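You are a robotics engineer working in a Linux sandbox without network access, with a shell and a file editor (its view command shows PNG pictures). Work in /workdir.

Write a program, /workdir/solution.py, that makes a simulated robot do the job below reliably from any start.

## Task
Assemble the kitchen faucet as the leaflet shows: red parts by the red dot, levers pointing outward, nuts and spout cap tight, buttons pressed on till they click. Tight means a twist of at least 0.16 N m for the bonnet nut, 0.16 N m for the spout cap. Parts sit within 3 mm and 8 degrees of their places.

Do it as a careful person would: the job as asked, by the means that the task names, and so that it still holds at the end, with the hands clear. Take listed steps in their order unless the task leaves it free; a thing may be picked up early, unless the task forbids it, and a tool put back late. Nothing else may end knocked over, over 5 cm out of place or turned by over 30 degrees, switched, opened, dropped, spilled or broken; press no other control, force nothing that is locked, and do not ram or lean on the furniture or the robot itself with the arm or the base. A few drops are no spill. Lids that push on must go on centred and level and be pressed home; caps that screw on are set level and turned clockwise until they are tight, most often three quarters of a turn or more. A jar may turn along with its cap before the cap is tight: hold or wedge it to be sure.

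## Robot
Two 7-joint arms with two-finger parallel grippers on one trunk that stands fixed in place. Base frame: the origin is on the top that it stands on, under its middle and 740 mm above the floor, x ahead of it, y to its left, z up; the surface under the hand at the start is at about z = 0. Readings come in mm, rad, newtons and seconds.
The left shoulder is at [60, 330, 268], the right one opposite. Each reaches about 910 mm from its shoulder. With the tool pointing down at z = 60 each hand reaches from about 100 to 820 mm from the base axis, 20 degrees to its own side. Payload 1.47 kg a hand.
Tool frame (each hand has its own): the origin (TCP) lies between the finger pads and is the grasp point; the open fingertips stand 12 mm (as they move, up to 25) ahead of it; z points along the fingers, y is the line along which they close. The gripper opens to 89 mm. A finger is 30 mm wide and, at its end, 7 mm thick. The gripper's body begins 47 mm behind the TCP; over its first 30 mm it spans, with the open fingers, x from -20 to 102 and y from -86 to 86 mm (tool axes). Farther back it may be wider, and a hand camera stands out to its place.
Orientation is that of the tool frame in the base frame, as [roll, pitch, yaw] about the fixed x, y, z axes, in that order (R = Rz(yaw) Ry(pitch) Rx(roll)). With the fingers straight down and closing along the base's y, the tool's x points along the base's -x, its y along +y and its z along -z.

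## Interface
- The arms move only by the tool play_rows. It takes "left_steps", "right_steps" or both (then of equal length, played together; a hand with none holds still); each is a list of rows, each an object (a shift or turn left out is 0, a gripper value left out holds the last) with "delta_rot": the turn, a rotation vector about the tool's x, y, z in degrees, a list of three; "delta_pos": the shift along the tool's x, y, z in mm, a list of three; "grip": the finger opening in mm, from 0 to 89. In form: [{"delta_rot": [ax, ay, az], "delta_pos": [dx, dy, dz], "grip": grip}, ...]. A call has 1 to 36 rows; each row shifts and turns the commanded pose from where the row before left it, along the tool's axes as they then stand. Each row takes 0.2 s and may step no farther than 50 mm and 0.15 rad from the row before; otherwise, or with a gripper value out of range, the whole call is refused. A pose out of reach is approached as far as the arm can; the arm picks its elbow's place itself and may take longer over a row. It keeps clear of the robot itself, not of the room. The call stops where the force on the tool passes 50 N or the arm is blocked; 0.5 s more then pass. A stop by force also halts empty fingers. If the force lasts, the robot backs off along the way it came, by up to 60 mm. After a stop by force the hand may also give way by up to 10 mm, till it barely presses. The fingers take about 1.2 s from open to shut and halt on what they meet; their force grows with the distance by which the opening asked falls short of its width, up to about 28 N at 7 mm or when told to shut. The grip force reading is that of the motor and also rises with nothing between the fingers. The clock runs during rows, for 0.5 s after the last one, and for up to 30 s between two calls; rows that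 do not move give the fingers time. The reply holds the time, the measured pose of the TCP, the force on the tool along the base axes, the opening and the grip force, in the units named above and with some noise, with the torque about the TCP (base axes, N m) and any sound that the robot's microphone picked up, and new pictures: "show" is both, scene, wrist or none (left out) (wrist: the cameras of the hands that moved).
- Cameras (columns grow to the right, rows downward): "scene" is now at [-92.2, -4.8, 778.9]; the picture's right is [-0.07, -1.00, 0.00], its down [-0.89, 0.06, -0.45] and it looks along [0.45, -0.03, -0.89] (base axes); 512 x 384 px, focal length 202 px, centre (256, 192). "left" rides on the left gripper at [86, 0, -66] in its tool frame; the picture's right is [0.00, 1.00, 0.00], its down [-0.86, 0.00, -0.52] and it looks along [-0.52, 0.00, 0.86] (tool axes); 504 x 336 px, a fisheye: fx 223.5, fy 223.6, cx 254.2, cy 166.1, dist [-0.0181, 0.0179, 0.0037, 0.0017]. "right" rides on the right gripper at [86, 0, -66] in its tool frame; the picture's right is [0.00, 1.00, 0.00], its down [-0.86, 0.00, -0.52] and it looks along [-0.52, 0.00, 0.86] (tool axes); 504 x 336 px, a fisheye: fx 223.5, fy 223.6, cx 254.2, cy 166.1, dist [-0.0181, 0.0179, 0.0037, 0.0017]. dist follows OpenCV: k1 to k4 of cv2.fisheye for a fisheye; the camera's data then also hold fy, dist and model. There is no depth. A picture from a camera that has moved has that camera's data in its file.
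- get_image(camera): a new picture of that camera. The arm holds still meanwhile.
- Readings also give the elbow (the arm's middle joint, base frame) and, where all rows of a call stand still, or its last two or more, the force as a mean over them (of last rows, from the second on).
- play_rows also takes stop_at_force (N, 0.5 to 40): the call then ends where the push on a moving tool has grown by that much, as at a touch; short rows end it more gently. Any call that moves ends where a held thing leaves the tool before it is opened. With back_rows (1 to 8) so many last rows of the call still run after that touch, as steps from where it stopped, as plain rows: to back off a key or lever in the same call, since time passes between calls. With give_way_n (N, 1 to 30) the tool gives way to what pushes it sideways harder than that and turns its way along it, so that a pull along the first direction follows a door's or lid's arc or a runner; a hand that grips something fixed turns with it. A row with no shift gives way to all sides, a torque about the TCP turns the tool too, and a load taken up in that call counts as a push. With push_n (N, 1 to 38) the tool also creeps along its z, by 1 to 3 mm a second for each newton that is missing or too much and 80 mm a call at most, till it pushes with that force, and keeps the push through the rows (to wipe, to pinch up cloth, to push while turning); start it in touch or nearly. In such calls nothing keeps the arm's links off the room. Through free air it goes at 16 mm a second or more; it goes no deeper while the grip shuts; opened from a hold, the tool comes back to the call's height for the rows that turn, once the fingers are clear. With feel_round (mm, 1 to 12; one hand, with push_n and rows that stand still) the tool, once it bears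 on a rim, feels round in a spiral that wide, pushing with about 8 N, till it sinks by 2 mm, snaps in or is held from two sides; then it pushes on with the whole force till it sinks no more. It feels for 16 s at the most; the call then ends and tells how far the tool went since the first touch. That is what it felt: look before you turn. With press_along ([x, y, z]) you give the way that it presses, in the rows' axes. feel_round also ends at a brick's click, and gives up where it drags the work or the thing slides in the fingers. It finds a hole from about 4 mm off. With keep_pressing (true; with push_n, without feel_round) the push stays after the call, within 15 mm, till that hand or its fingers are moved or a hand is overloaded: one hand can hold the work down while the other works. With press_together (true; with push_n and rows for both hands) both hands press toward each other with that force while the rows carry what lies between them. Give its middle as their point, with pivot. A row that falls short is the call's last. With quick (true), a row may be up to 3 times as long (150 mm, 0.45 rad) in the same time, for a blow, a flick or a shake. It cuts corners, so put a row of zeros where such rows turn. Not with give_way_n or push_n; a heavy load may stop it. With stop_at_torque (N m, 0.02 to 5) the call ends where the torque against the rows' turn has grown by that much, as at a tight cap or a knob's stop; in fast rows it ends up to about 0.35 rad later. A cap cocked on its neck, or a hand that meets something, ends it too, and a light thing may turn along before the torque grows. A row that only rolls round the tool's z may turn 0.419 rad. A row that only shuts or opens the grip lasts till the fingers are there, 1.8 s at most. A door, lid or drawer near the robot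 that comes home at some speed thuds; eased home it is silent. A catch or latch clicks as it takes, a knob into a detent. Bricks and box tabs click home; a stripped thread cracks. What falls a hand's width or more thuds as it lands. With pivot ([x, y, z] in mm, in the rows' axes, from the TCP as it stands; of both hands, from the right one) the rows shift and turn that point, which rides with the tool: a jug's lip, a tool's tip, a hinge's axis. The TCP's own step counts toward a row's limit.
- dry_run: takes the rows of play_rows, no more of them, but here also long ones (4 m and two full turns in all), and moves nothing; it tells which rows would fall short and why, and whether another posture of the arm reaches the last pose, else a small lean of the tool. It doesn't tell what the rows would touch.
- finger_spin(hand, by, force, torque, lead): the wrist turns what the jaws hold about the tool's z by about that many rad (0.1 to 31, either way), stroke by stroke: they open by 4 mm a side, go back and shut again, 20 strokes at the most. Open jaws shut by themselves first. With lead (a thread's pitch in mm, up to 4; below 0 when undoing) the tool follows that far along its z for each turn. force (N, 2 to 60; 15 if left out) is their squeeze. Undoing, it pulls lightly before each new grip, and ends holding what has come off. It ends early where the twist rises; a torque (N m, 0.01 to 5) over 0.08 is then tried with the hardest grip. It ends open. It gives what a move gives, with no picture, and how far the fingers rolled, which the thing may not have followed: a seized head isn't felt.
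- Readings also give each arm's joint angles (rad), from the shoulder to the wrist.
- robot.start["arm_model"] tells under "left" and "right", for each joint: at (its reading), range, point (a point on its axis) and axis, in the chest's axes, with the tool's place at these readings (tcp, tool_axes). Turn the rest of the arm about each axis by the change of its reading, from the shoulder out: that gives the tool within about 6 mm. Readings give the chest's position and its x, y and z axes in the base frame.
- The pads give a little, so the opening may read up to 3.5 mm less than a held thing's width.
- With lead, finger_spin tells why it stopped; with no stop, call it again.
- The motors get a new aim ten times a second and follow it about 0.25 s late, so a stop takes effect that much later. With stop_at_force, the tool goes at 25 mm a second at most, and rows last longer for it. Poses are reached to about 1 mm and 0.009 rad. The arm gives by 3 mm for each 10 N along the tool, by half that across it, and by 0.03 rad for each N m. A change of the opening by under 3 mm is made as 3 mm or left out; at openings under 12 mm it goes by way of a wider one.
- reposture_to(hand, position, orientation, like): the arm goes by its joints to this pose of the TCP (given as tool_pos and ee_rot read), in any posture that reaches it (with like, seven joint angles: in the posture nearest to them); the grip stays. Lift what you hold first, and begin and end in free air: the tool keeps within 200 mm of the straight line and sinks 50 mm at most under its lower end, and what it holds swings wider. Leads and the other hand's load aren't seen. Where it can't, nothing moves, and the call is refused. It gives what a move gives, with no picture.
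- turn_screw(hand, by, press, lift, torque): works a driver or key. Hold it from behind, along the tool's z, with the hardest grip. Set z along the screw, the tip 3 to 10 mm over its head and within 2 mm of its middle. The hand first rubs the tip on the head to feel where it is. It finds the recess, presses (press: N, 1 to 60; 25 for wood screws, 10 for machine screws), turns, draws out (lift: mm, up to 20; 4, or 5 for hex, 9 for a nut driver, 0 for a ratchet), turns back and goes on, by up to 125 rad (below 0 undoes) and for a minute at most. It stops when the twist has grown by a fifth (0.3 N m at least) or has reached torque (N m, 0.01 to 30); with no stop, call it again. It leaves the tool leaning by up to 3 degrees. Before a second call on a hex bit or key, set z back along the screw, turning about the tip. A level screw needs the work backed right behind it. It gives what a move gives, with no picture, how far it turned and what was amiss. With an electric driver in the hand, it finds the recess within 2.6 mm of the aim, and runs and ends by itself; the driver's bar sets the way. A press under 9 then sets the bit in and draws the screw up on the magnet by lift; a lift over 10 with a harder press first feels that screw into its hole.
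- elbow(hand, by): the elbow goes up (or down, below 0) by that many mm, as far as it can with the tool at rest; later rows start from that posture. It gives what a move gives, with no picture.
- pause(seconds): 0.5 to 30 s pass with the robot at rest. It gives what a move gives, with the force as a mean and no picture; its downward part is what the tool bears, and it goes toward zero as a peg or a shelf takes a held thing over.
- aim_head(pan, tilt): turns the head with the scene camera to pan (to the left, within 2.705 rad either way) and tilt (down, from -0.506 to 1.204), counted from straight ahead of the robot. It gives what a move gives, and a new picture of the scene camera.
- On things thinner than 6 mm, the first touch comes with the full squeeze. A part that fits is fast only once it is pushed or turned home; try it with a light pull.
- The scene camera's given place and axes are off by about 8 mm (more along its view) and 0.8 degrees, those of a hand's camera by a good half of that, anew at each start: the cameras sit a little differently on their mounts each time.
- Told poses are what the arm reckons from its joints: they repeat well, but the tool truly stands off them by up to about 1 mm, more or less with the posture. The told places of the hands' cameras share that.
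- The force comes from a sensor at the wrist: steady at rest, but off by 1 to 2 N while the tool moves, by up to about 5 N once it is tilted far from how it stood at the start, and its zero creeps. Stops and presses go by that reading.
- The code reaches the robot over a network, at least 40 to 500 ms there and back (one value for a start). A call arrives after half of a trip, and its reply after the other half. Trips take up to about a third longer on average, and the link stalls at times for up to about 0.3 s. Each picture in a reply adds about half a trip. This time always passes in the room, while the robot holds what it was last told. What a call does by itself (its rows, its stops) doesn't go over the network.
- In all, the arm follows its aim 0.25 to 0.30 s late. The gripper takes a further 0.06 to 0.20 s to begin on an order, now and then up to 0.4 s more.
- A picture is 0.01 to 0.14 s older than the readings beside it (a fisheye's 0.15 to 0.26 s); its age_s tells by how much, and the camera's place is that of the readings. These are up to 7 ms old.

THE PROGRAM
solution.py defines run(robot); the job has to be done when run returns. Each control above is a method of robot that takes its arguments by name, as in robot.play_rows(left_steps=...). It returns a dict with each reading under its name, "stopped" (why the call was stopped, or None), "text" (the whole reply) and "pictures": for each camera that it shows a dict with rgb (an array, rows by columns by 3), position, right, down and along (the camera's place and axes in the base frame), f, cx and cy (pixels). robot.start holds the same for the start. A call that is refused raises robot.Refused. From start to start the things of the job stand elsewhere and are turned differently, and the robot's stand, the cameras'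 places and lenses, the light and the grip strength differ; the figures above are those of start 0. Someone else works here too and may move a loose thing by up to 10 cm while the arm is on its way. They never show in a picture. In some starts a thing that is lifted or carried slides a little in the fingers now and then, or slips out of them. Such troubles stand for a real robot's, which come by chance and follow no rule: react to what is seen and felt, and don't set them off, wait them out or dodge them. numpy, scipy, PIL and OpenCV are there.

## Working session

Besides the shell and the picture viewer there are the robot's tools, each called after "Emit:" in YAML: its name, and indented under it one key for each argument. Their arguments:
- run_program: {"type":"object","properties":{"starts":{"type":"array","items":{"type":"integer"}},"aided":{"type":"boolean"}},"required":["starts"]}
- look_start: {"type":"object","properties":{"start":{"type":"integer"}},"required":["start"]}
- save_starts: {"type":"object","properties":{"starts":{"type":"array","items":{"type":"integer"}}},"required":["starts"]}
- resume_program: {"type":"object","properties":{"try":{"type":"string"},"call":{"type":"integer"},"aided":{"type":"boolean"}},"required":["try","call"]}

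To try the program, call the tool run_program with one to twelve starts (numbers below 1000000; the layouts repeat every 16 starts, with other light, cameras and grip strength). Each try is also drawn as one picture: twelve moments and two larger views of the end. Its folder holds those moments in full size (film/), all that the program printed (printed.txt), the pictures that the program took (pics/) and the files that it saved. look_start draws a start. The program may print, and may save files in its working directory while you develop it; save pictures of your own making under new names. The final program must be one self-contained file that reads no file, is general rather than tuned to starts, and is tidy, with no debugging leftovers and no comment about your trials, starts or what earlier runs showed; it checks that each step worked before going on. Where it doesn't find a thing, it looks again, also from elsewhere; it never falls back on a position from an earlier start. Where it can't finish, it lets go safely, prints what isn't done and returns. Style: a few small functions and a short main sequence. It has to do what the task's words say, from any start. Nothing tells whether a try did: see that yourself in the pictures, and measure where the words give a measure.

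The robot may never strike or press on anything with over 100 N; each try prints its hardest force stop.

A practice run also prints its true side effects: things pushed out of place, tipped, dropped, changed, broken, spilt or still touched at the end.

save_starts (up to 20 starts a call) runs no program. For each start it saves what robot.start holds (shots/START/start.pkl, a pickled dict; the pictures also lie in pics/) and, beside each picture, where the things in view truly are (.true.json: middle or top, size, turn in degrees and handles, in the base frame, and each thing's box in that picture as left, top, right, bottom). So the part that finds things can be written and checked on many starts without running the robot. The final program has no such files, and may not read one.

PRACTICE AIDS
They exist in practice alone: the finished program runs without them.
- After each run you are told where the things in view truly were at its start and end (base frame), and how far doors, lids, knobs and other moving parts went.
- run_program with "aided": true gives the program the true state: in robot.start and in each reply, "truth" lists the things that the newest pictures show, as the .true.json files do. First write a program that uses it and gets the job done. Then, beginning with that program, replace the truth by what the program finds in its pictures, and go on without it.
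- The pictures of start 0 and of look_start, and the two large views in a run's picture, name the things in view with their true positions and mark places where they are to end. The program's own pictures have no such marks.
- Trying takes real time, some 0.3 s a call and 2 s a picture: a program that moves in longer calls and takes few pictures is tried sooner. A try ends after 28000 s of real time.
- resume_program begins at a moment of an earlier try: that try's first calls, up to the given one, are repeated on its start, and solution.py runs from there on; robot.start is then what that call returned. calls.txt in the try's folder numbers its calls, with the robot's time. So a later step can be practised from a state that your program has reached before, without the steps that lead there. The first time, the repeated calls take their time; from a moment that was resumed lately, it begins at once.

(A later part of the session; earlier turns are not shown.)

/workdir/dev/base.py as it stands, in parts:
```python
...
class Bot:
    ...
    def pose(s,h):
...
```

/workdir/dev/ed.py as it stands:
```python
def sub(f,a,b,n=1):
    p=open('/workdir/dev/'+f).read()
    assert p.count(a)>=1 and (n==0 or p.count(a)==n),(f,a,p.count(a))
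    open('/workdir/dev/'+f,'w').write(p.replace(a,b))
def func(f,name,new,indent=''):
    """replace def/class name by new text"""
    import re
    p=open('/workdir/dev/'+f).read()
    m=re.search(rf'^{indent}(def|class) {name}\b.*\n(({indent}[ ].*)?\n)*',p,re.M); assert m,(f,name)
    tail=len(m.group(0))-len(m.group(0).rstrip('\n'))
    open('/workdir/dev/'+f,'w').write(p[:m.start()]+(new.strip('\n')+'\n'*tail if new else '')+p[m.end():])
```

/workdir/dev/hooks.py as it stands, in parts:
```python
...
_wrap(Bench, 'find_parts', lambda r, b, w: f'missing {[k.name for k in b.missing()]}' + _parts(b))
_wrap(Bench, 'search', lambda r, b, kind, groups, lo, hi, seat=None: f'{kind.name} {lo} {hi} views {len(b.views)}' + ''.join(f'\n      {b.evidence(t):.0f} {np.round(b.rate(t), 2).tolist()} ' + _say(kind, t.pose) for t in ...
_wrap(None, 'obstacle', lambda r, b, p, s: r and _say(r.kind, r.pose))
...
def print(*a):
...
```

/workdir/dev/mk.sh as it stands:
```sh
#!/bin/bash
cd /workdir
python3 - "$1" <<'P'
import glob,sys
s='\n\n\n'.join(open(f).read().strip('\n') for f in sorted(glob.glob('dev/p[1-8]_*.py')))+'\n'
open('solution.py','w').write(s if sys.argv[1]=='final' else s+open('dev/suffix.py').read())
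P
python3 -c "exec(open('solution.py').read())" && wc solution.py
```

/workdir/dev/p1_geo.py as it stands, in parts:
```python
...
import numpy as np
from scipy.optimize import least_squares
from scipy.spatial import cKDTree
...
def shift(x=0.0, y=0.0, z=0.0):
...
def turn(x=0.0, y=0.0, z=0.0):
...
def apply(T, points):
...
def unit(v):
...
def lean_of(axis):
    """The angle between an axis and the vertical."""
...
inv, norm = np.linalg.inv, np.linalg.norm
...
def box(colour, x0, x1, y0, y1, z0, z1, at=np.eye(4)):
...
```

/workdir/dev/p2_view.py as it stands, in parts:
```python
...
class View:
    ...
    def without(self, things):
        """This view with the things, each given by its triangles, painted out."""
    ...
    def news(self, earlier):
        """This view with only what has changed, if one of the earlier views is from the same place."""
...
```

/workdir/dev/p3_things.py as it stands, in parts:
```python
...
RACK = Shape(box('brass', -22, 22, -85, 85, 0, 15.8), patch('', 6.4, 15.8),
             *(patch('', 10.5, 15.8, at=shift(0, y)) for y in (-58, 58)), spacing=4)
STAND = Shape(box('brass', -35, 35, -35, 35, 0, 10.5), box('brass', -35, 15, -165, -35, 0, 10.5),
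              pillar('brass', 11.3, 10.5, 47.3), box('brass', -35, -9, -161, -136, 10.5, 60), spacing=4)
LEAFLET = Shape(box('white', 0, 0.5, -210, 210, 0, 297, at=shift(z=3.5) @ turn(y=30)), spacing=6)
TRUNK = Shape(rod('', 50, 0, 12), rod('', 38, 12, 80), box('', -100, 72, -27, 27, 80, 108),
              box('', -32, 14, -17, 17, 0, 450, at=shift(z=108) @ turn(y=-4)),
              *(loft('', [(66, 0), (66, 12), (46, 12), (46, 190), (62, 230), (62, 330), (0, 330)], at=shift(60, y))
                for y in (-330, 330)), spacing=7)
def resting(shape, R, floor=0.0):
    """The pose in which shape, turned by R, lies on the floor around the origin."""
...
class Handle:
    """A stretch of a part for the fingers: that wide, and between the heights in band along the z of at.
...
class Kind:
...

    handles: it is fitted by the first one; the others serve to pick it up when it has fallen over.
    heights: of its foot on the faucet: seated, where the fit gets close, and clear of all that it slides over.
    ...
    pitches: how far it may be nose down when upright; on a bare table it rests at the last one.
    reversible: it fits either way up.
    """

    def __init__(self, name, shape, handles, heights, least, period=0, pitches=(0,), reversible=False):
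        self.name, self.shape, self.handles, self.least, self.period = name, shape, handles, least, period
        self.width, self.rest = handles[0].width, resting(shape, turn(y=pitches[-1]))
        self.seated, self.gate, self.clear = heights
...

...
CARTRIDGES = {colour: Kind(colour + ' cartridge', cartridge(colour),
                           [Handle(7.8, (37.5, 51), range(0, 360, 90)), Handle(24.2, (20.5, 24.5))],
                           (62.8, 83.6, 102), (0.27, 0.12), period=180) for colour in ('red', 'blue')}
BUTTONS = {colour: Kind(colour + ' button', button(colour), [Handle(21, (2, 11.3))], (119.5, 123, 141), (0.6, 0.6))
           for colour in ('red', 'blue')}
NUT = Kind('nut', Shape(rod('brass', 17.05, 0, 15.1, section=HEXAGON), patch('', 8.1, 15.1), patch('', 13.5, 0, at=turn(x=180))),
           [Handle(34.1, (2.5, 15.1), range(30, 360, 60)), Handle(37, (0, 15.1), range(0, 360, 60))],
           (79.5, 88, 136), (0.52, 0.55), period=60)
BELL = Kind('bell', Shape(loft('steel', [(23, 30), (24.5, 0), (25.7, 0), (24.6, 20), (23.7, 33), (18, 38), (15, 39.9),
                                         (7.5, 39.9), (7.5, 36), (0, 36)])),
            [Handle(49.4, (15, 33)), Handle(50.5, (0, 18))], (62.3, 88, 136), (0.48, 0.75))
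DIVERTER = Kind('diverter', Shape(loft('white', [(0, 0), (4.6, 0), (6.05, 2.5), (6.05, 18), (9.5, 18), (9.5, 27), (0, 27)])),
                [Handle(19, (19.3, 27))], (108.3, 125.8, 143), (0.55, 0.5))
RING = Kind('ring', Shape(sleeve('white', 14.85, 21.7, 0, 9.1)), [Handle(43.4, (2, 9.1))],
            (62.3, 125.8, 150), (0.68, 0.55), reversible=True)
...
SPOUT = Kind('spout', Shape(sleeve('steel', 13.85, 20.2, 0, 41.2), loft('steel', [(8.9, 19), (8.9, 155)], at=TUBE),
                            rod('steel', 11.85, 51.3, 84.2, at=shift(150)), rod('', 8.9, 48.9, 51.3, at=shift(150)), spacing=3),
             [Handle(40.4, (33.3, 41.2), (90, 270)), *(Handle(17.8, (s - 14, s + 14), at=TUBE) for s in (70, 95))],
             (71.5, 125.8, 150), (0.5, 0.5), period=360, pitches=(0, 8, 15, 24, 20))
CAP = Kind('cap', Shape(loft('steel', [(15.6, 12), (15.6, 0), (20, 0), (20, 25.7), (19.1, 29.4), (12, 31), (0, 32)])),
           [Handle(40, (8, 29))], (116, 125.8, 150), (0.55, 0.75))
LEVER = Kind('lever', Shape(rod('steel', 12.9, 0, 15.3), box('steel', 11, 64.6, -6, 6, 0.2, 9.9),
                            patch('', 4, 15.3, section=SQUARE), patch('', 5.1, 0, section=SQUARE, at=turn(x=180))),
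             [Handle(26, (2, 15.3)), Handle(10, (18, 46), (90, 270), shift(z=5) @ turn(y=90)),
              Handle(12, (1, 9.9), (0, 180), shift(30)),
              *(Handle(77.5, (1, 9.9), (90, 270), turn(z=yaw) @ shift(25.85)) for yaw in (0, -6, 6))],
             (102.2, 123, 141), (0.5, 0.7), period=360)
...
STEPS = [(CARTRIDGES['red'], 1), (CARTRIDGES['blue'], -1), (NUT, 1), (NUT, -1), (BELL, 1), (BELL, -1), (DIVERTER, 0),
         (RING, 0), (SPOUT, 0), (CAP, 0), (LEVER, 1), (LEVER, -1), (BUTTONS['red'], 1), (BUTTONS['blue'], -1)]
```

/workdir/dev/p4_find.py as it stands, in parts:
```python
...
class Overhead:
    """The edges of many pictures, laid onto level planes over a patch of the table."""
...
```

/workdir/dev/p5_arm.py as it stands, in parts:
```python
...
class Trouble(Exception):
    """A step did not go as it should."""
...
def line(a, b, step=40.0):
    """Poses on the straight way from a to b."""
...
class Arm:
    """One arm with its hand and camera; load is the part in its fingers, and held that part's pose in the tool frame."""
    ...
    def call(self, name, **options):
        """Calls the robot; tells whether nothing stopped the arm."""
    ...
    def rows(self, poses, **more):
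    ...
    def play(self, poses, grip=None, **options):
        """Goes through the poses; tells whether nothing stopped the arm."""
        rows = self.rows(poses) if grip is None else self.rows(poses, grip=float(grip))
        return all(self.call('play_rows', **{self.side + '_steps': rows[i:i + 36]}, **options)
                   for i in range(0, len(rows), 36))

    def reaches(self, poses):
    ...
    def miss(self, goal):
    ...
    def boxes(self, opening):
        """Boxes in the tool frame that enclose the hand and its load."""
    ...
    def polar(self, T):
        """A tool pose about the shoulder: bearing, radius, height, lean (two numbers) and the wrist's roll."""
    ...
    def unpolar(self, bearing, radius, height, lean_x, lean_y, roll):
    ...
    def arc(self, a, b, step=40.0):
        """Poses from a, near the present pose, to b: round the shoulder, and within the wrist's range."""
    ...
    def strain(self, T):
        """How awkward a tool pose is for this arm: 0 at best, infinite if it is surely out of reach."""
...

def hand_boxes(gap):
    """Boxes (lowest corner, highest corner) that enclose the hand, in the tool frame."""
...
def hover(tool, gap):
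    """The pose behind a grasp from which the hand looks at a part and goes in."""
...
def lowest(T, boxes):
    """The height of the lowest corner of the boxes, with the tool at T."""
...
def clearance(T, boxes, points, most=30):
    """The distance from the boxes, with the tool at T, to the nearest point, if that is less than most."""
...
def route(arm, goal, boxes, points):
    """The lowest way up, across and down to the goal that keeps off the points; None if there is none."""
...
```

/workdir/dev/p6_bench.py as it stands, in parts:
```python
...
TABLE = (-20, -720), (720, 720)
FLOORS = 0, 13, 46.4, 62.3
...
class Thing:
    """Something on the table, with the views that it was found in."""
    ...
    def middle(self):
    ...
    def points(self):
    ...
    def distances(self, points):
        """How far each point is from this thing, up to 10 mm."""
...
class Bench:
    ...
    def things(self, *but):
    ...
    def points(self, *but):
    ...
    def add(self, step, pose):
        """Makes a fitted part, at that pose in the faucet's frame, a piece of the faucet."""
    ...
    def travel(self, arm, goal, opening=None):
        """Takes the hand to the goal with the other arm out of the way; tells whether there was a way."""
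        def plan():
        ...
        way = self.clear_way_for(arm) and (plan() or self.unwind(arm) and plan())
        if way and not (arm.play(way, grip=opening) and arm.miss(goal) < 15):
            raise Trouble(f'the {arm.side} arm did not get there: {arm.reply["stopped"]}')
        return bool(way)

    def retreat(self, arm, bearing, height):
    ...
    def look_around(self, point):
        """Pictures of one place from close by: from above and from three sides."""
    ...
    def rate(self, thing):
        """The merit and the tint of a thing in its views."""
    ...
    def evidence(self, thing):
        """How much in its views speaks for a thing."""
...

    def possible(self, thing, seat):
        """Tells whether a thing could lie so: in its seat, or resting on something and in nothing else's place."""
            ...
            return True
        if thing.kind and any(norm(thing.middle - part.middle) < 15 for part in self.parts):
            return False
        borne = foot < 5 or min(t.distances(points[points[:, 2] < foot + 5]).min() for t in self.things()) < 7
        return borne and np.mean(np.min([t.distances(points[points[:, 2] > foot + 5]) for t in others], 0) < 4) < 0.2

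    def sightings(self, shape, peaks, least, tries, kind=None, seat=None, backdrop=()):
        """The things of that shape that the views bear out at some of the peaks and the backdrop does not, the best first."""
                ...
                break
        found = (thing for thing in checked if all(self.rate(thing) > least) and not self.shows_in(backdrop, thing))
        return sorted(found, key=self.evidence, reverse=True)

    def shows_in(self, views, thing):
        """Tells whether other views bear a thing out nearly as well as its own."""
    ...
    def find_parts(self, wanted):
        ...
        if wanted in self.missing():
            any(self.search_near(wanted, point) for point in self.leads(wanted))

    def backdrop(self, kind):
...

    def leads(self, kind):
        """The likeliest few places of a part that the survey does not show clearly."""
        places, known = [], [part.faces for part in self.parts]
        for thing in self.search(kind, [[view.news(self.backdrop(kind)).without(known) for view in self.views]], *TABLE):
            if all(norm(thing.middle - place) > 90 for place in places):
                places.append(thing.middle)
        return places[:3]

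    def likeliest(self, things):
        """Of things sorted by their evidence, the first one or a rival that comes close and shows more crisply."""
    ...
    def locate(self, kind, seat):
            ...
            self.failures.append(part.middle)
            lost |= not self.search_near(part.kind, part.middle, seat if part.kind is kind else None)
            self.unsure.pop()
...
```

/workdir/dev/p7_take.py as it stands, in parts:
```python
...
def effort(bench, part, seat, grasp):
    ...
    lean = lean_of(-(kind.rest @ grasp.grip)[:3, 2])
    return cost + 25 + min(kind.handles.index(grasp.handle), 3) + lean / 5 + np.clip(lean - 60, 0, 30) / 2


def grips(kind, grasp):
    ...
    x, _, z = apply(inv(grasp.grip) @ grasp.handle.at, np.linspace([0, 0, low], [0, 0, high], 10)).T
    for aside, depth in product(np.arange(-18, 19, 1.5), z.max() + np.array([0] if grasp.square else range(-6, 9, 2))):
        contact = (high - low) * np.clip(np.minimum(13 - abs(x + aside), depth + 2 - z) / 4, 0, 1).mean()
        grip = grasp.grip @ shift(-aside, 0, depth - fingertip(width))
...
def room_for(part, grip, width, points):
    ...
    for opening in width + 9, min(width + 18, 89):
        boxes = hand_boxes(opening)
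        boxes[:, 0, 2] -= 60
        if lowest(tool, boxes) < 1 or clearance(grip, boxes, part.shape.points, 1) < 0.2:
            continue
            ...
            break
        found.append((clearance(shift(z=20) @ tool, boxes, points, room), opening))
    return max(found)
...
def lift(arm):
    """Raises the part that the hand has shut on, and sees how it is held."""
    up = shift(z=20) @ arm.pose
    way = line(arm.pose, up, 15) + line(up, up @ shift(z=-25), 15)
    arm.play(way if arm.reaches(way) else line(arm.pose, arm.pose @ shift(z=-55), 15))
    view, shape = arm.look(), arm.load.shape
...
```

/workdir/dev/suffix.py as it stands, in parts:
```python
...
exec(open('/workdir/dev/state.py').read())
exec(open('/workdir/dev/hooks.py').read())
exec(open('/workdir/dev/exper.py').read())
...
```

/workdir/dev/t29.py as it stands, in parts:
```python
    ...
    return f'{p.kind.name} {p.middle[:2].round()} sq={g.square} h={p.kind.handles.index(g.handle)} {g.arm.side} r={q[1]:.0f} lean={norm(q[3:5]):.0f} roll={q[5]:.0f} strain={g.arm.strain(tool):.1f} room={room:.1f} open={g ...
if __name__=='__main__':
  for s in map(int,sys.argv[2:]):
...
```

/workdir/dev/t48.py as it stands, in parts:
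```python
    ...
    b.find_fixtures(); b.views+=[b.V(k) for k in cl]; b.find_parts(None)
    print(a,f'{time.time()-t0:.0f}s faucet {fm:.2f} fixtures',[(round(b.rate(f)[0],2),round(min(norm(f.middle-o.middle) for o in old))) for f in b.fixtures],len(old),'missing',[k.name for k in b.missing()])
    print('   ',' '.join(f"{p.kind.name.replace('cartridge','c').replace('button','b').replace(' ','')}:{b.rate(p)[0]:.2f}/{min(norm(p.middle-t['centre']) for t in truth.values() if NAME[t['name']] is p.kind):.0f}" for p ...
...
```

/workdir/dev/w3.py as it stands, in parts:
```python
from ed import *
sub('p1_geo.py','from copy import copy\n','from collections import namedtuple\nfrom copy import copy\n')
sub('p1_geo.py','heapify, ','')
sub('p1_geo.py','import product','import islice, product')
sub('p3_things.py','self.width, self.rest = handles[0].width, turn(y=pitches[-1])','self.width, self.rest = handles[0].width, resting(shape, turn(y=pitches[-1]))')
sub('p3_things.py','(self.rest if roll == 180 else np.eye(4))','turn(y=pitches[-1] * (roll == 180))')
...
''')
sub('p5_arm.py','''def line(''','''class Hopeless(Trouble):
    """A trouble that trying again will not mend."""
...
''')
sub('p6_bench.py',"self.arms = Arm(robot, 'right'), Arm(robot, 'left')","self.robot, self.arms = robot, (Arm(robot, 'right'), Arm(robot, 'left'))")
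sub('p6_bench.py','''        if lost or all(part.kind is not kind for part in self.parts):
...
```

```bash
cd /workdir/dev; cat > t52.py <<'E'
"""offline coverage of the grasp planner on dropped parts: t52.py KIND N seed"""
from t29 import *
K={'bell':(BELL,(0,180,109,109,109)),'lever':(LEVER,(0,0,175,175,90)),'button':(BUTTONS['red'],(0,180,90,90)),'nut':(NUT,(0,180,90,90)),'cap':(CAP,(0,180,90,90)),
   'cart':(CARTRIDGES['red'],(78,)),'div':(DIVERTER,(78,78,180)),'ring':(RING,(0,0,90)),'spout':(SPOUT,(90,-90))}
def reach(arm,poses):
    P=TRUNK.points
    return all(arm.strain(T)<np.inf for T in poses[-3:]) and all(clearance(T,hand_boxes(40),P)>20 for T in poses[-3:])
Arm.reaches=reach
def case(name,i):
    kind,rolls=K[name]; rng=np.random.default_rng(i); b=world(i%16)
    for step in STEPS:
        P=[p for p in b.parts if p.kind is step[0]]
        if P: b.parts.remove(P[0])
        if step[0] is kind: break
        b.add(step,b.seat(*step)); b.todo.pop(0)
    tree=cKDTree(b.points()); R=turn(z=rng.uniform(0,360))@turn(x=rng.choice(rolls))
    if kind is NUT: R=R@turn(z=0)
    rest=resting(kind.shape,R); pts=apply(rest,kind.shape.points[::3])
    def free(xy): return tree.query(pts+[*xy,0])[0].min()>3.5 and min(norm(xy-[60,y]) for y in (330,-330))>70 and norm(xy)>60
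    while True:
        xy=b.faucet.pose[:2,3]+rng.normal(size=2)*[110,170]
        if 30<xy[0]<600 and free(xy): break
    if rng.random()<0.7:
        for _ in range(20):
            d=unit(rng.normal(size=2)); q=xy.copy()
            for k in range(150):
                if not free(q+2*d): break
                q=q+2*d
            if k<149 and 30<q[0]<650: xy=q; break
    p=Thing(kind.shape,shift(*xy)@rest,kind); b.parts.append(p)
    for a in b.arms: a.pose=a.unpolar(0,370,380,0,0,180); a.gap=60
    return b,p,b.faucet.pose@b.seat(*step)
def solve(b,p,seat):
    refused=[]
    for g in grasps(b,p,seat):
        arm,tool=g.arm,p.pose@g.grip; over=hover(tool,g.handle.width)
        if len(refused)==40: break
        if not repeats(refused,arm,tool):
            if arm.reaches([over,tool]) and route(arm,over,arm.boxes(g.opening),b.points()): return g
            refused.append((arm,tool))
    return len(refused)
if __name__=='__main__':
    name=sys.argv[1]; ids=range(int(sys.argv[2])) if len(sys.argv)==3 else map(int,sys.argv[3:]); bad=[]; t0=time.time()
    for i in ids:
        b,p,seat=case(name,i); t1=time.time(); g=solve(b,p,seat)
        if isinstance(g,int):
            o=obstacle(b,p,seat)
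            if o: continue
            near=min(b.things(p),key=lambda t:cKDTree(t.points).query(p.points)[0].min()); nm=near.kind.name if near.kind else {id(TRUNK):'trunk',id(LEAFLET):'leaflet',id(RACK):'rack',id(STAND):'stand'}.get(id(near.shape),'faucet')
            bad.append(i); print(f'  {name} {i}: at {p.middle[:2].round()} rel {(p.middle-b.faucet.pose[:3,3])[:2].round()} lean {lean_of(p.pose[:3,2]):.0f} by {nm} refused {g} {time.time()-t1:.0f}s',flush=True)
    print(name,'bad',len(bad),*bad,f'{time.time()-t0:.0f}s')
E
export OMP_NUM_THREADS=1 OPENBLAS_NUM_THREADS=1; (timeout 570 python3 t52.py bell 100 > o1.txt 2>&1 &) ; timeout 570 python3 t52.py lever 100 > o2.txt 2>&1; sleep 5; cat o1.txt o2.txt
```

```text
  bell 4: at [543. 129.] rel [142.  81.] lean 109 by leaflet refused 0 34s
  bell 20: at [529.  55.] rel [128.   6.] lean 180 by leaflet refused 0 84s
  lever 1: at [453.  57.] rel [ 53. 108.] lean 175 by leaflet refused 0 49s
  lever 3: at [ 443. -157.] rel [  44. -106.] lean 0 by faucet refused 0 29s
  lever 4: at [547. 131.] rel [146.  82.] lean 90 by leaflet refused 0 13s
  lever 7: at [ 484. -216.] rel [ 84. -64.] lean 175 by leaflet refused 0 18s
  lever 17: at [ 148. -314.] rel [-253. -263.] lean 0 by trunk refused 10 3s
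  lever 21: at [142. 274.] rel [-259.  274.] lean 0 by trunk refused 12 2s
  lever 29: at [269.  15.] rel [-31. 117.] lean 175 by faucet refused 0 31s
  lever 31: at [451. -47.] rel [ 52. 103.] lean 175 by faucet refused 0 30s
  lever 36: at [425. 148.] rel [ 24. 100.] lean 175 by faucet refused 0 29s
  lever 37: at [279. -11.] rel [-121.  -11.] lean 175 by blue button refused 2 25s
  lever 41: at [401. -68.] rel [-1. 83.] lean 90 by faucet refused 0 23s
  lever 44: at [400. -86.] rel [ 49. 114.] lean 90 by faucet refused 0 18s
```

```bash
cd /workdir/dev; mkdir -p v030; cp p?_*.py v030/; python3 - <<'E'
from ed import *
func('p5_arm.py','route','''
def overlap(T, boxes, points, room):
    """How far the tool at T has to rise, so that the boxes have that much room there and all the way up."""
    local, up = np.float32(apply(inv(T), points[norm(points[:, :2] - T[:2, 3], axis=1) < 340])), T[2, :3] + 1e-6
    rise = 0.0
    for low, high in boxes:
        a, b = (local - low + room) / up, (local - high - room) / up
        enter, leave = np.minimum(a, b).max(1), np.maximum(a, b).min(1)
        rise = leave[enter < leave].max(initial=rise)
    return rise


def outlet(T, boxes, points):
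    """The nearest pose back along the tool's axis from which the hand can rise freely; None if there is none."""
    room = min(clearance(T, boxes, points), 10) - 2
    for pose in (T @ shift(z=-back) for back in range(0, 200, 10)):
        if clearance(pose, boxes, points) < room:
            break
        if room <= 0 or not overlap(pose, boxes, points, 0.6 * room):
            return pose
    return None


def route(arm, goal, boxes, points):
    """A way to the goal that keeps off the points, and with a load stays low; None if there is none."""
    a, b = (outlet(T, boxes, points) for T in (arm.pose, goal))
    if a is None or b is None:
        return None
    across = [a] + arm.arc(a, b, 13)
    if arm.load:
        across = [shift(z=min(a[2, 3], b[2, 3]) - T[2, 3]) @ T for T in across]
    over, under = np.transpose([(overlap(T, boxes, points, 14), lowest(T, boxes)) for T in across])
    for floor in 42 if arm.load else 65, 130, 210, 300:
        raised = [shift(z=rise) @ T for rise, T in zip(maximum_filter1d(np.maximum(over, floor - under), 9), across)]
        stops = [arm.pose, a, *raised[:-1:3], raised[-1], b, goal]
        way = [T for leg in zip(stops, stops[1:]) for T in line(*leg)]
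        if max(T[2, 3] for T in way) < 480 and arm.reaches(way):
            return way
    return None
''')
sub('p1_geo.py','from scipy.optimize','from scipy.ndimage import maximum_filter1d\nfrom scipy.optimize')
sub('p3_things.py','''        self.name, self.shape, self.handles, self.least, self.period = name, shape, handles, least, period
''','''        self.name, self.shape, self.least, self.period, self.height = name, shape, least, period, shape.points[:, 2].max()
        self.handles = handles + [Handle(self.height, (-6, 6), (0, 180), shift(z=self.height / 2) @ turn(x=90))]
''')
sub('p3_things.py','''    handles: it is fitted by the first one; the others serve to pick it up when it has fallen over.''','''    handles: it is fitted by the first one; the others, and its ends, serve to pick it up when it has fallen over.''')
E
grep -n "shape.points\[:, 2\].max()" p?_*.py
```

```text
p3_things.py:80:        self.name, self.shape, self.least, self.period, self.height = name, shape, least, period, shape.points[:, 2].max()
p8_fit.py:176:    top = np.r_[part.pose[:2, 3], seat[2, 3] + kind.shape.points[:, 2].max()]
```

```bash
cd /workdir/dev; python3 - <<'E'
from ed import *
sub('p3_things.py','''        self.name, self.shape, self.least, self.period, self.height = name, shape, least, period, shape.points[:, 2].max()
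''','''        self.name, self.shape, self.least, self.period, self.holder = name, shape, least, period, holder
        self.height = shape.points[norm(shape.points[:, :2], axis=1) < 22, 2].max()
''')
sub('p3_things.py','pitches=(0,), reversible=False):','pitches=(0,), reversible=False, holder=5):')
sub('p3_things.py','''    reversible: it fits either way up.
''','''    reversible: it fits either way up.
    holder: how far it has to rise straight up to come free of what it may stand in.
''')
sub('p3_things.py','(0.27, 0.12), period=180) for','(0.27, 0.12), period=180, holder=20) for')
sub('p3_things.py','pitches=(0, 8, 15, 24, 20))','pitches=(0, 8, 15, 24, 20), holder=20)')
sub('p8_fit.py','seat[2, 3] + kind.shape.points[:, 2].max()]','seat[2, 3] + kind.height]')
sub('p7_take.py','clearance(shift(z=20) @ tool, boxes, points, room)','clearance(shift(z=part.kind.holder) @ tool, boxes, points, room)')
sub('p7_take.py','''    up = shift(z=20) @ arm.pose
    way = line(arm.pose, up, 15) + line(up, up @ shift(z=-25), 15)
''','''    up = shift(z=arm.load.kind.holder) @ arm.pose
    way = line(arm.pose, up, 15) + line(up, up @ shift(z=arm.load.kind.holder - 45), 15)
''')
sub('p7_take.py','''    return cost + 25 + min(kind.handles.index(grasp.handle), 3) + lean / 5 + np.clip(lean - 60, 0, 30) / 2
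''','''    rank = 30 if grasp.handle is kind.handles[-1] else min(kind.handles.index(grasp.handle), 3)
    return cost + 25 + rank + lean / 5 + np.clip(lean - 60, 0, 30) / 2
''')
sub('p7_take.py','''    for aside, depth in product(np.arange(-18, 19, 1.5), z.max() + np.array([0] if grasp.square else range(-6, 9, 2))):
''','''    shifts = product(np.arange(-18, 19, 1.5), [0]) if grasp.square else product(range(-18, 19, 3), range(-6, 9, 2))
    for aside, depth in np.add(list(shifts), [0, z.max()]):
''')
sub('t52.py',"for k in range(150):","for k in range(150 if kind is not LEVER else 0):")
sub('t52.py',"if k<149 and 30<q[0]<650: xy=q; break","if kind is LEVER or k<149 and 30<q[0]<650: xy=q; break")
sub('t52.py',"if 30<xy[0]<600 and free(xy): break","if 30<xy[0]<600 and free(xy) and not all(abs(xy-b.faucet.pose[:2,3])<(50,150)): break")
E
export OMP_NUM_THREADS=1 OPENBLAS_NUM_THREADS=1; (timeout 570 python3 t52.py bell 100 > o1.txt 2>&1 &) ; timeout 570 python3 t52.py lever 100 > o2.txt 2>&1; sleep 45; cat o1.txt o2.txt
```

```text
Still running in the background as job /tmp/bash_jobs.1000/ac2a8b29d8cd (pid 10517).
```

```bash
cat /tmp/bash_jobs.1000/ac2a8b29d8cd/stdout /tmp/bash_jobs.1000/ac2a8b29d8cd/stderr; cd /workdir/dev; cat > t53.py <<'E'
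from t52 import *
import cProfile,pstats
b,p,seat=case('lever',29)
cProfile.run('print(solve(b,p,seat))','/tmp/prof'); pstats.Stats('/tmp/prof').sort_stats('cumtime').print_stats(14)
E
python3 t53.py | cut -c1-150 | grep -v "^$" | head -30
```

```text
  bell 4: at [543. 129.] rel [142.  81.] lean 109 by leaflet refused 0 20s
  bell 20: at [529.  55.] rel [128.   6.] lean 180 by leaflet refused 1 45s
  lever 1: at [342.  46.] rel [-59.  97.] lean 175 by faucet refused 0 17s
  lever 4: at [584. 158.] rel [183. 110.] lean 90 by leaflet refused 1 7s
  lever 20: at [552. 102.] rel [151.  54.] lean 0 by leaflet refused 1 13s
  lever 29: at [ 362. -211.] rel [  62. -110.] lean 175 by faucet refused 0 14s
  lever 36: at [525.  71.] rel [124.  22.] lean 175 by leaflet refused 0 13s
  lever 62: at [349. -73.] rel [-51. -73.] lean 175 by faucet refused 0 34s
  lever 71: at [455. -64.] rel [55. 87.] lean 175 by faucet refused 0 18s
  lever 75: at [459. -46.] rel [58.  4.] lean 0 by faucet refused 0 20s
  lever 89: at [ 520. -347.] rel [ 119. -196.] lean 0 by stand refused 0 7s
0
Tue Dec 29 00:54:31 2026    /tmp/prof
         3464362 function calls (3464354 primitive calls) in 8.694 seconds
   Ordered by: cumulative time
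   List reduced from 128 to 14 due to restriction <14>
   ncalls  tottime  percall  cumtime  percall filename:lineno(function)
        1    0.000    0.000    8.694    8.694 {built-in method builtins.exec}
        1    0.000    0.000    8.694    8.694 <string>:1(<module>)
        1    0.000    0.000    8.694    8.694 /workdir/dev/t52.py:33(solve)
        1    0.032    0.032    8.694    8.694 <string>:72(grasps)
      498    0.394    0.001    8.432    0.017 <string>:55(worked_out)
     5539    0.187    0.000    4.013    0.001 <string>:40(room_for)
    11350    2.641    0.000    3.626    0.000 <string>:165(clearance)
     2874    0.024    0.000    2.589    0.001 {built-in method builtins.sorted}
    32224    0.671    0.000    2.562    0.000 <string>:27(grips)
    71467    0.167    0.000    0.996    0.000 <string>:145(hand_boxes)
   316471    0.904    0.000    0.904    0.000 {method 'reduce' of 'numpy.ufunc' objects}
    71467    0.206    0.000    0.760    0.000 <string>:160(lowest)
    72259    0.735    0.000    0.735    0.000 {built-in method numpy.array}
   165634    0.076    0.000    0.484    0.000 {method 'min' of 'numpy.ndarray' objects}
```

```bash
cd /workdir/dev; export OMP_NUM_THREADS=1 OPENBLAS_NUM_THREADS=1; cat > t53.py <<'E'
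from t52 import *
import cProfile,pstats
def go():
    for i in 0,1,2,3,5,6:
        t=time.time(); b,p,seat=case('bell',i); t1=time.time(); g=solve(b,p,seat); print(i,round(t1-t,1),round(time.time()-t1,1),type(g))
cProfile.run('go()','/tmp/prof'); pstats.Stats('/tmp/prof').sort_stats('cumtime').print_stats(12)
E
python3 t53.py | cut -c1-130 | grep -v "^$" | head -30
```

```text
0 0.0 2.9 <class 'tools.Grasp'>
1 0.0 13.3 <class 'tools.Grasp'>
2 0.0 1.7 <class 'tools.Grasp'>
3 0.0 2.3 <class 'tools.Grasp'>
5 0.0 1.4 <class 'tools.Grasp'>
6 0.6 16.4 <class 'tools.Grasp'>
Tue Dec 29 00:55:21 2026    /tmp/prof
         11599811 function calls (11599795 primitive calls) in 38.807 seconds
   Ordered by: cumulative time
   List reduced from 272 to 12 due to restriction <12>
   ncalls  tottime  percall  cumtime  percall filename:lineno(function)
        1    0.000    0.000   38.808   38.808 {built-in method builtins.exec}
        1    0.000    0.000   38.808   38.808 <string>:1(<module>)
        1    0.001    0.001   38.807   38.807 /workdir/dev/t53.py:3(go)
        6    0.005    0.001   38.036    6.339 /workdir/dev/t52.py:33(solve)
       35    0.214    0.006   29.639    0.847 <string>:72(grasps)
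      932    0.721    0.001   27.436    0.029 <string>:55(worked_out)
    34642    0.446    0.000   18.344    0.001 <string>:40(room_for)
    67442   11.859    0.000   17.002    0.000 <string>:165(clearance)
        6    0.034    0.006    8.363    1.394 <string>:195(route)
   905876    8.351    0.000    8.351    0.000 {method 'reduce' of 'numpy.ufunc' objects}
      227    2.292    0.010    8.261    0.036 <string>:173(overlap)
    24710    0.058    0.000    5.099    0.000 {built-in method builtins.sorted}
```

```bash
cd /workdir/dev; export OMP_NUM_THREADS=1 OPENBLAS_NUM_THREADS=1; python3 - <<'E'
from ed import *
func('p5_arm.py','overlap','''
def overlap(T, boxes, points, room):
    """How far the tool at T has to rise, so that the boxes have that much room there and all the way up."""
    corners = apply(T, np.array([list(product(*box.T)) for box in boxes + [[-room], [room]]]))
    up, rise = T[2, :3] + 1e-6, 0.0
    for (low, high), least, most in zip(boxes, corners.min(1), corners.max(1)):
        x, y, z = points.T
        local = apply(inv(T), points[(x > least[0]) & (x < most[0]) & (y > least[1]) & (y < most[1]) & (z > least[2])])
        a, b = (local - low + room) / up, (local - high - room) / up
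        enter, leave = np.minimum(a, b).max(1), np.maximum(a, b).min(1)
        rise = leave[enter < leave].max(initial=rise)
    return rise
''')
sub('p5_arm.py','''def hand_boxes(gap):''','''@lru_cache(100)
def hand_boxes(gap):''')
sub('p7_take.py','''        boxes = hand_boxes(opening)
        boxes[:, 0, 2] -= 60
''','''        boxes = hand_boxes(opening) - [[0, 0, 60], [0, 0, 0]]
''')
E
python3 t53.py | cut -c1-130 | grep -v "^$" | head -26
cat > t54.py <<'E'
"""height profile of loaded routes, nominal"""
from t52 import *
for s in map(int,sys.argv[1:]):
    b=world(s)
    for step in STEPS:
        kind=step[0]; P=[p for p in b.parts if p.kind is kind]
        if P:
            seat=b.faucet.pose@b.seat(*step); p=min(P,key=lambda p:norm(p.middle-seat[:3,3])); g=next(grasps(b,p,seat),None); b.parts.remove(p)
            if g and g.square:
                arm=g.arm; arm.load,arm.held,arm.gap=p,inv(g.grip),kind.width; arm.pose=shift(z=45)@p.pose@g.grip; arm.joints[6]=arm.outward*(arm.polar(arm.pose)[5]-180)
                S=min(seatings(kind,seat),key=lambda T:arm.strain(T@g.grip)); t=time.time(); boxes=arm.boxes(arm.gap); pts=b.points()
                way=route(arm,shift(z=kind.clear-kind.seated)@S@g.grip,boxes,pts); t=time.time()-t
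                fine=[T for leg in zip([arm.pose]+way,way) for T in line(*leg,8)] if way else []
                print(s,kind.name[:8],f'{t:.1f}s',way and len(way),'minclear',way and round(min(clearance(T,boxes,pts) for T in fine)),way and ' '.join(f'{(T@arm.held)[2,3]:.0f}' for T in way)); arm.load=None
        b.add(step,b.seat(*step))
E
python3 t54.py 0 10
```

```text
0 0.0 1.1 <class 'tools.Grasp'>
1 0.0 11.1 <class 'tools.Grasp'>
2 0.0 0.6 <class 'tools.Grasp'>
3 0.0 0.6 <class 'tools.Grasp'>
5 0.0 0.7 <class 'tools.Grasp'>
6 0.6 13.6 <class 'tools.Grasp'>
Tue Dec 29 00:56:04 2026    /tmp/prof
         11189096 function calls (11189080 primitive calls) in 28.504 seconds
   Ordered by: cumulative time
   List reduced from 272 to 12 due to restriction <12>
   ncalls  tottime  percall  cumtime  percall filename:lineno(function)
        1    0.000    0.000   28.504   28.504 {built-in method builtins.exec}
        1    0.000    0.000   28.504   28.504 <string>:1(<module>)
        1    0.001    0.001   28.504   28.504 /workdir/dev/t53.py:3(go)
        6    0.005    0.001   27.751    4.625 /workdir/dev/t52.py:33(solve)
       35    0.209    0.006   27.152    0.776 <string>:71(grasps)
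      932    0.694    0.001   24.953    0.027 <string>:54(worked_out)
    34642    0.454    0.000   17.815    0.001 <string>:40(room_for)
    67442   11.896    0.000   16.981    0.000 <string>:166(clearance)
    24710    0.056    0.000    4.108    0.000 {built-in method builtins.sorted}
    65881    1.253    0.000    4.045    0.000 <string>:27(grips)
   906103    2.455    0.000    2.455    0.000 {method 'reduce' of 'numpy.ufunc' objects}
0 red cart 0.1s 22 minclear 14 45 60 60 60 60 66 71 76 83 91 98 98 98 98 98 98 98 98 98 98 102 102
0 blue car 0.0s 16 minclear 14 45 76 76 76 76 83 91 98 98 98 98 98 98 98 102 102
0 nut 0.1s 27 minclear 13 45 60 65 70 75 84 93 102 110 118 126 130 133 137 137 137 137 137 137 137 137 137 137 137 137 136 136
0 nut 0.1s 13 minclear 13 45 45 45 45 60 76 91 114 137 137 137 136 136
0 bell 0.1s 12 minclear 13 45 52 52 60 67 94 122 137 137 137 136 136
0 diverter 0.1s 21 minclear 14 45 45 45 45 45 45 45 45 60 76 91 103 116 116 128 140 140 140 140 143 143
0 ring 0.1s 19 minclear 14 45 45 45 45 45 45 45 60 79 103 127 137 137 149 149 149 149 150 150
0 spout 0.1s 32 minclear 0 51 79 106 106 106 106 105 99 93 128 163 163 163 163 162 161 160 154 147 147 147 145 143 147 150 150 150 150 150 150 150 150
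0 cap 0.1s 13 minclear 14 45 60 86 112 137 137 137 149 149 149 149 150 150
0 lever 0.1s 24 minclear 13 45 76 107 139 170 170 170 170 170 170 170 170 170 170 170 162 155 146 137 137 137 137 141 141
10 red cart 0.1s 26 minclear 4 45 76 82 88 94 109 125 140 140 140 140 140 140 140 140 140 140 127 115 102 101 99 98 98 102 102
10 blue car 0.1s 22 minclear 14 45 76 87 98 117 137 137 137 138 140 140 140 140 140 140 140 140 140 119 98 102 102
10 nut 0.1s 12 minclear 13 45 45 60 60 86 111 137 137 137 137 136 136
10 nut 0.1s 19 minclear 13 45 45 45 61 78 92 106 121 137 137 137 140 140 140 140 140 140 136 136
10 bell 0.1s 24 minclear 5 45 81 117 117 117 117 124 132 140 140 140 140 140 140 140 140 140 140 139 138 137 137 136 136
10 bell 0.1s 20 minclear 13 45 45 79 114 125 125 125 121 103 92 80 76 85 94 115 137 137 137 136 136
10 spout 0.1s 30 minclear 15 52 74 96 96 96 100 104 108 111 111 111 111 110 119 128 136 144 144 144 144 144 143 142 146 150 150 150 150 150 150
10 cap 0.1s 15 minclear 14 45 60 88 116 121 127 138 149 149 149 149 149 149 150 150
10 lever 0.1s 20 minclear 5 45 77 109 115 121 127 130 133 137 137 137 137 137 137 137 137 137 137 141 141
```

```bash
cd /workdir/dev; python3 - <<'E'
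from ed import *
sub('p5_arm.py','maximum_filter1d(np.maximum(over, floor - under), 9)','maximum_filter1d(np.maximum(over, floor - under), 7)')
sub('p5_arm.py','''        return all(self.call('play_rows', **{self.side + '_steps': rows[i:i + 36]}, **options)
                   for i in range(0, len(rows), 36))
''','''        return all((i == 0 or self.miss(poses[i - 1]) < 10)
                   and self.call('play_rows', **{self.side + '_steps': rows[i:i + 36]}, **options) for i in range(0, len(rows), 36))
''')
sub('p6_bench.py','''        """Takes the hand to the goal with the other arm out of the way; tells whether there was a way."""''','''        """Takes the hand to the goal with the other arm out of the way; tells whether it got there."""''')
sub('p6_bench.py','''        if way and not (arm.play(way, grip=opening) and arm.miss(goal) < 15):
            raise Trouble(f'the {arm.side} arm did not get there: {arm.reply["stopped"]}')
        return bool(way)
''','''        if way and not arm.play(way, grip=opening) and arm.reply['stopped']:
            raise Trouble(f'the {arm.side} arm has been held up: {arm.reply["stopped"]}')
        return bool(way) and arm.miss(goal) < 15
''')
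sub('p6_bench.py','''        found = (thing for thing in checked if all(self.rate(thing) > least) and not self.shows_in(backdrop, thing))
''','''        found = (t for t in checked if all(self.rate(t) > least) and not self.taken(t) and not self.shows_in(backdrop, t))
''')
sub('p6_bench.py','''        if thing.kind and any(norm(thing.middle - part.middle) < 15 for part in self.parts):
            return False
        borne = foot < 5 or min(t.distances(points[points[:, 2] < foot + 5]).min() for t in self.things()) < 7
        return borne and np.mean(np.min([t.distances(points[points[:, 2] > foot + 5]) for t in others], 0) < 4) < 0.2
''','''        borne = foot < 5 or min(t.distances(points[points[:, 2] < foot + 5]).min() for t in self.things()) < 7
        inside = np.min([t.distances(points[points[:, 2] > foot + 5]) for t in others], 0) < 4
        return borne and inside.mean() < 0.2 and not self.taken(thing)
''')
sub('p6_bench.py','''    def possible(self, thing, seat):''','''    def taken(self, thing):
        """Tells whether a part's place is that of one that is known already."""
        return thing.kind and any(norm(thing.middle - part.middle) < 15 for part in self.parts)

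    def possible(self, thing, seat):''')
func('p6_bench.py','search','''
    def search(self, kind, groups, low, high, seat=None, guesses=()):
        """Even faint sightings of a part in a patch of the table, however it lies; each group of views is searched."""
        rests = kind.rests(kind.upright + kind.fallen, FLOORS) + kind.rests([np.eye(4)], np.arange(kind.seated, kind.gate, 10))
        found = []
        for views in groups:
            overhead = Overhead(views, low, high, blind=[t.faces for t in self.things() if t.shape in (TRUNK, LEAFLET)])
            peaks = [(1, T) for T in guesses] + [peak for turns in rests for peak in overhead.peaks(kind.shape, turns, 15)]
            found += self.sightings(kind.shape, peaks, np.multiply(kind.least, (0.45, 0.8)), 18, kind, seat, self.backdrop(kind))
        return sorted(found, key=self.evidence, reverse=True)
''','    ')
func('p6_bench.py','leads','''
    def leads(self, kind):
        """The likeliest few sightings, far apart, of a part that the survey does not show clearly."""
        leads, known = [], [part.faces for part in self.parts]
        for thing in self.search(kind, [[view.news(self.backdrop(kind)).without(known) for view in self.views]], *TABLE):
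            if all(norm(thing.middle - lead.middle) > 90 for lead in leads):
                leads.append(thing)
        return leads[:3]
''','    ')
func('p6_bench.py','search_near','''
    def search_near(self, guess, seat=None):
        """Looks for a part around where it is guessed to be; tells whether it clearly is there."""
        def misleads(thing):
            return sum(norm(thing.middle - place) < 8 for place in self.failures) >= 3 and self.evidence(thing) < 35

        kind, point = guess.kind, guess.middle
        self.look_around(point)
        found = self.search(kind, [self.views[:1], self.views], point[:2] - 160, point[:2] + 160, seat, [guess.pose])
        self.hints += found[:1]
        clear = [thing for thing in found if not misleads(thing)]
        if clear and self.rate(clear[0])[0] > 0.8 * kind.least[0]:
            self.parts.append(self.likeliest(clear))
            return True
        return False
''','    ')
sub('p6_bench.py','any(self.search_near(wanted, point) for point in self.leads(wanted))','any(map(self.search_near, self.leads(wanted)))')
sub('p6_bench.py','self.search_near(part.kind, part.middle, seat if part.kind is kind else None)','self.search_near(part, seat if part.kind is kind else None)')
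sub('hooks.py','lambda r, b, kind, groups, lo, hi, seat=None:','lambda r, b, kind, groups, lo, hi, seat=None, guesses=():')
E
./mk.sh; ls ../runs/030_start3011/state_* | head -8; echo /workdir/runs/030_start3011/state_325.pkl > resume.txt; cat > resumed.py <<'E'
ok = persist(bench, fit); print('result', ok)
E
```

```text
 1716 10555 82571 solution.py
../runs/030_start3011/state_103.pkl
../runs/030_start3011/state_1040.pkl
../runs/030_start3011/state_1195.pkl
../runs/030_start3011/state_1350.pkl
../runs/030_start3011/state_141.pkl
../runs/030_start3011/state_1496.pkl
../runs/030_start3011/state_1623.pkl
../runs/030_start3011/state_170.pkl
```

Emit:
resume_program:
  try: "030_start3011"
  call: 325
  aided: true

```text
start 3011: the program ran to its end; ended at 1769 s after 462 calls; force stops 0; side effects: none; picture: runs/031_start3011/film.png
truly, at the start (base frame, mm): hot cartridge middle [188.0, 189.0, 30.0], turned 42.0 degrees; bell cover middle [92.0, 50.0, 20.0], turned 95.0 degrees; lever handle middle [283.0, -1.0, 8.0], turned -173.0 degrees; cold cartridge middle [462.0, 286.0, 30.0], turned 33.0 degrees; bell cover middle [579.0, 212.0, 20.0], turned -159.0 degrees; lever handle middle [332.0, -402.0, 8.0], turned 169.0 degrees; spray diverter middle [350.0, 262.0, 14.0], turned 167.0 degrees; bearing ring middle [494.0, 3.0, 5.0], turned 79.0 degrees; swivel spout middle [440.0, -372.0, 25.0], turned -141.0 degrees; bonnet nut middle [156.0, -18.0, 8.0], turned -88.0 degrees; hot button middle [180.0, -305.0, 6.0], turned -139.0 degrees; bonnet nut middle [304.0, 157.0, 8.0], turned 94.0 degrees; cold button middle [146.0, -235.0, 6.0], turned 29.0 degrees; spout cap middle [315.0, -298.0, 16.0], turned 63.0 degrees; leaflet middle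 [654.0, -58.0, 133.0], turned -95.0 degrees
truly, at the end (base frame, mm): hot cartridge middle [400.0, 52.0, 93.0], turned 91.0 degrees; bell cover middle [92.0, 50.0, 20.0], turned 95.0 degrees; lever handle middle [283.0, -1.0, 8.0], turned -173.0 degrees; cold cartridge middle [400.0, -152.0, 93.0], turned -90.0 degrees; bell cover middle [579.0, 212.0, 20.0], turned -159.0 degrees; lever handle middle [332.0, -402.0, 8.0], turned 169.0 degrees; spray diverter middle [350.0, 262.0, 14.0], turned 167.0 degrees; bearing ring middle [494.0, 3.0, 5.0], turned 79.0 degrees; swivel spout middle [440.0, -372.0, 25.0], turned -141.0 degrees; bonnet nut middle [400.0, 52.0, 83.0], turned -1.0 degrees; hot button middle [180.0, -305.0, 6.0], turned -139.0 degrees; bonnet nut middle [400.0, -152.0, 83.0], turned 59.0 degrees; cold button middle [146.0, -235.0, 6.0], turned 29.0 degrees; spout cap middle [315.0, -298.0, 16.0], turned 63.0 degrees; leaflet middle [654.0, -58.0, 133.0], turned -95.0 degrees
#55 the fingers did not get round the nut
#111 the fingers did not get round the nut
#184 the fingers did not get round the nut
#280 the fingers did not get round the nut
#462 result True
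#462 cpu 286 mem 401 calls 462
```

```bash
cd /workdir; ls; ls dev | head -100; wc -l dev/p*.py; ls runs | tail -30
```

```text
dev
pics
runs
shots
solution.py
start0
M0.pkl
ba.py
base.py
cal0.pkl
cal1.pkl
cal10.pkl
cal11.pkl
cal12.pkl
cal13.pkl
cal14.pkl
cal15.pkl
cal2.pkl
cal3.pkl
cal4.pkl
cal5.pkl
cal6.pkl
cal7.pkl
cal8.pkl
cal9.pkl
cand0.pkl
cand1.pkl
cand10.pkl
cand11.pkl
cand12.pkl
cand13.pkl
cand14.pkl
cand15.pkl
cand2.pkl
cand3.pkl
cand4.pkl
cand5.pkl
cand6.pkl
cand7.pkl
cand8.pkl
cand9.pkl
col.pkl
core0.py
data.py
e1.py
e2.py
e3.py
e4.py
e5.py
e6.py
ed.py
exper.py
fallen1600.pkl
fallen1607.pkl
final_027.py
fur0.pkl
fur1.pkl
fur10.pkl
fur11.pkl
fur12.pkl
fur13.pkl
fur14.pkl
fur15.pkl
fur2.pkl
fur3.pkl
fur4.pkl
fur5.pkl
fur6.pkl
fur7.pkl
fur8.pkl
fur9.pkl
g1.py
hooks.py
known1600.pkl
known1607.pkl
lay.py
lg
m.png
m2.png
m3.png
mk.sh
mon.txt
mont.py
o1.txt
o2.txt
p1_geo.py
p2_view.py
p3_things.py
p4_find.py
p5_arm.py
p6_bench.py
p7_take.py
p8_fit.py
resume.txt
resumed.py
rp.py
s1.py
s2.py
sm
sp0.pkl
sp1.pkl
sp10.pkl
sp11.pkl
sp12.pkl
sp13.pkl
  155 dev/p1_geo.py
  180 dev/p2_view.py
  131 dev/p3_things.py
  118 dev/p4_find.py
  213 dev/p5_arm.py
  316 dev/p6_bench.py
  249 dev/p7_take.py
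  238 dev/p8_fit.py
 1600 total
026_start10
026_start11
026_start14
026_start2
026_start7
027_start2004
027_start2005
027_start2008
027_start2009
028_start2000
028_start2002
028_start2003
028_start2006
028_start2011
028_start2012
028_start2013
028_start2015
029_start2000
029_start2001
029_start2007
029_start2010
029_start2012
029_start2013
030_start3008
030_start3011
030_start3012
030_start3014
030_start3017
030_start3022
031_start3011
```

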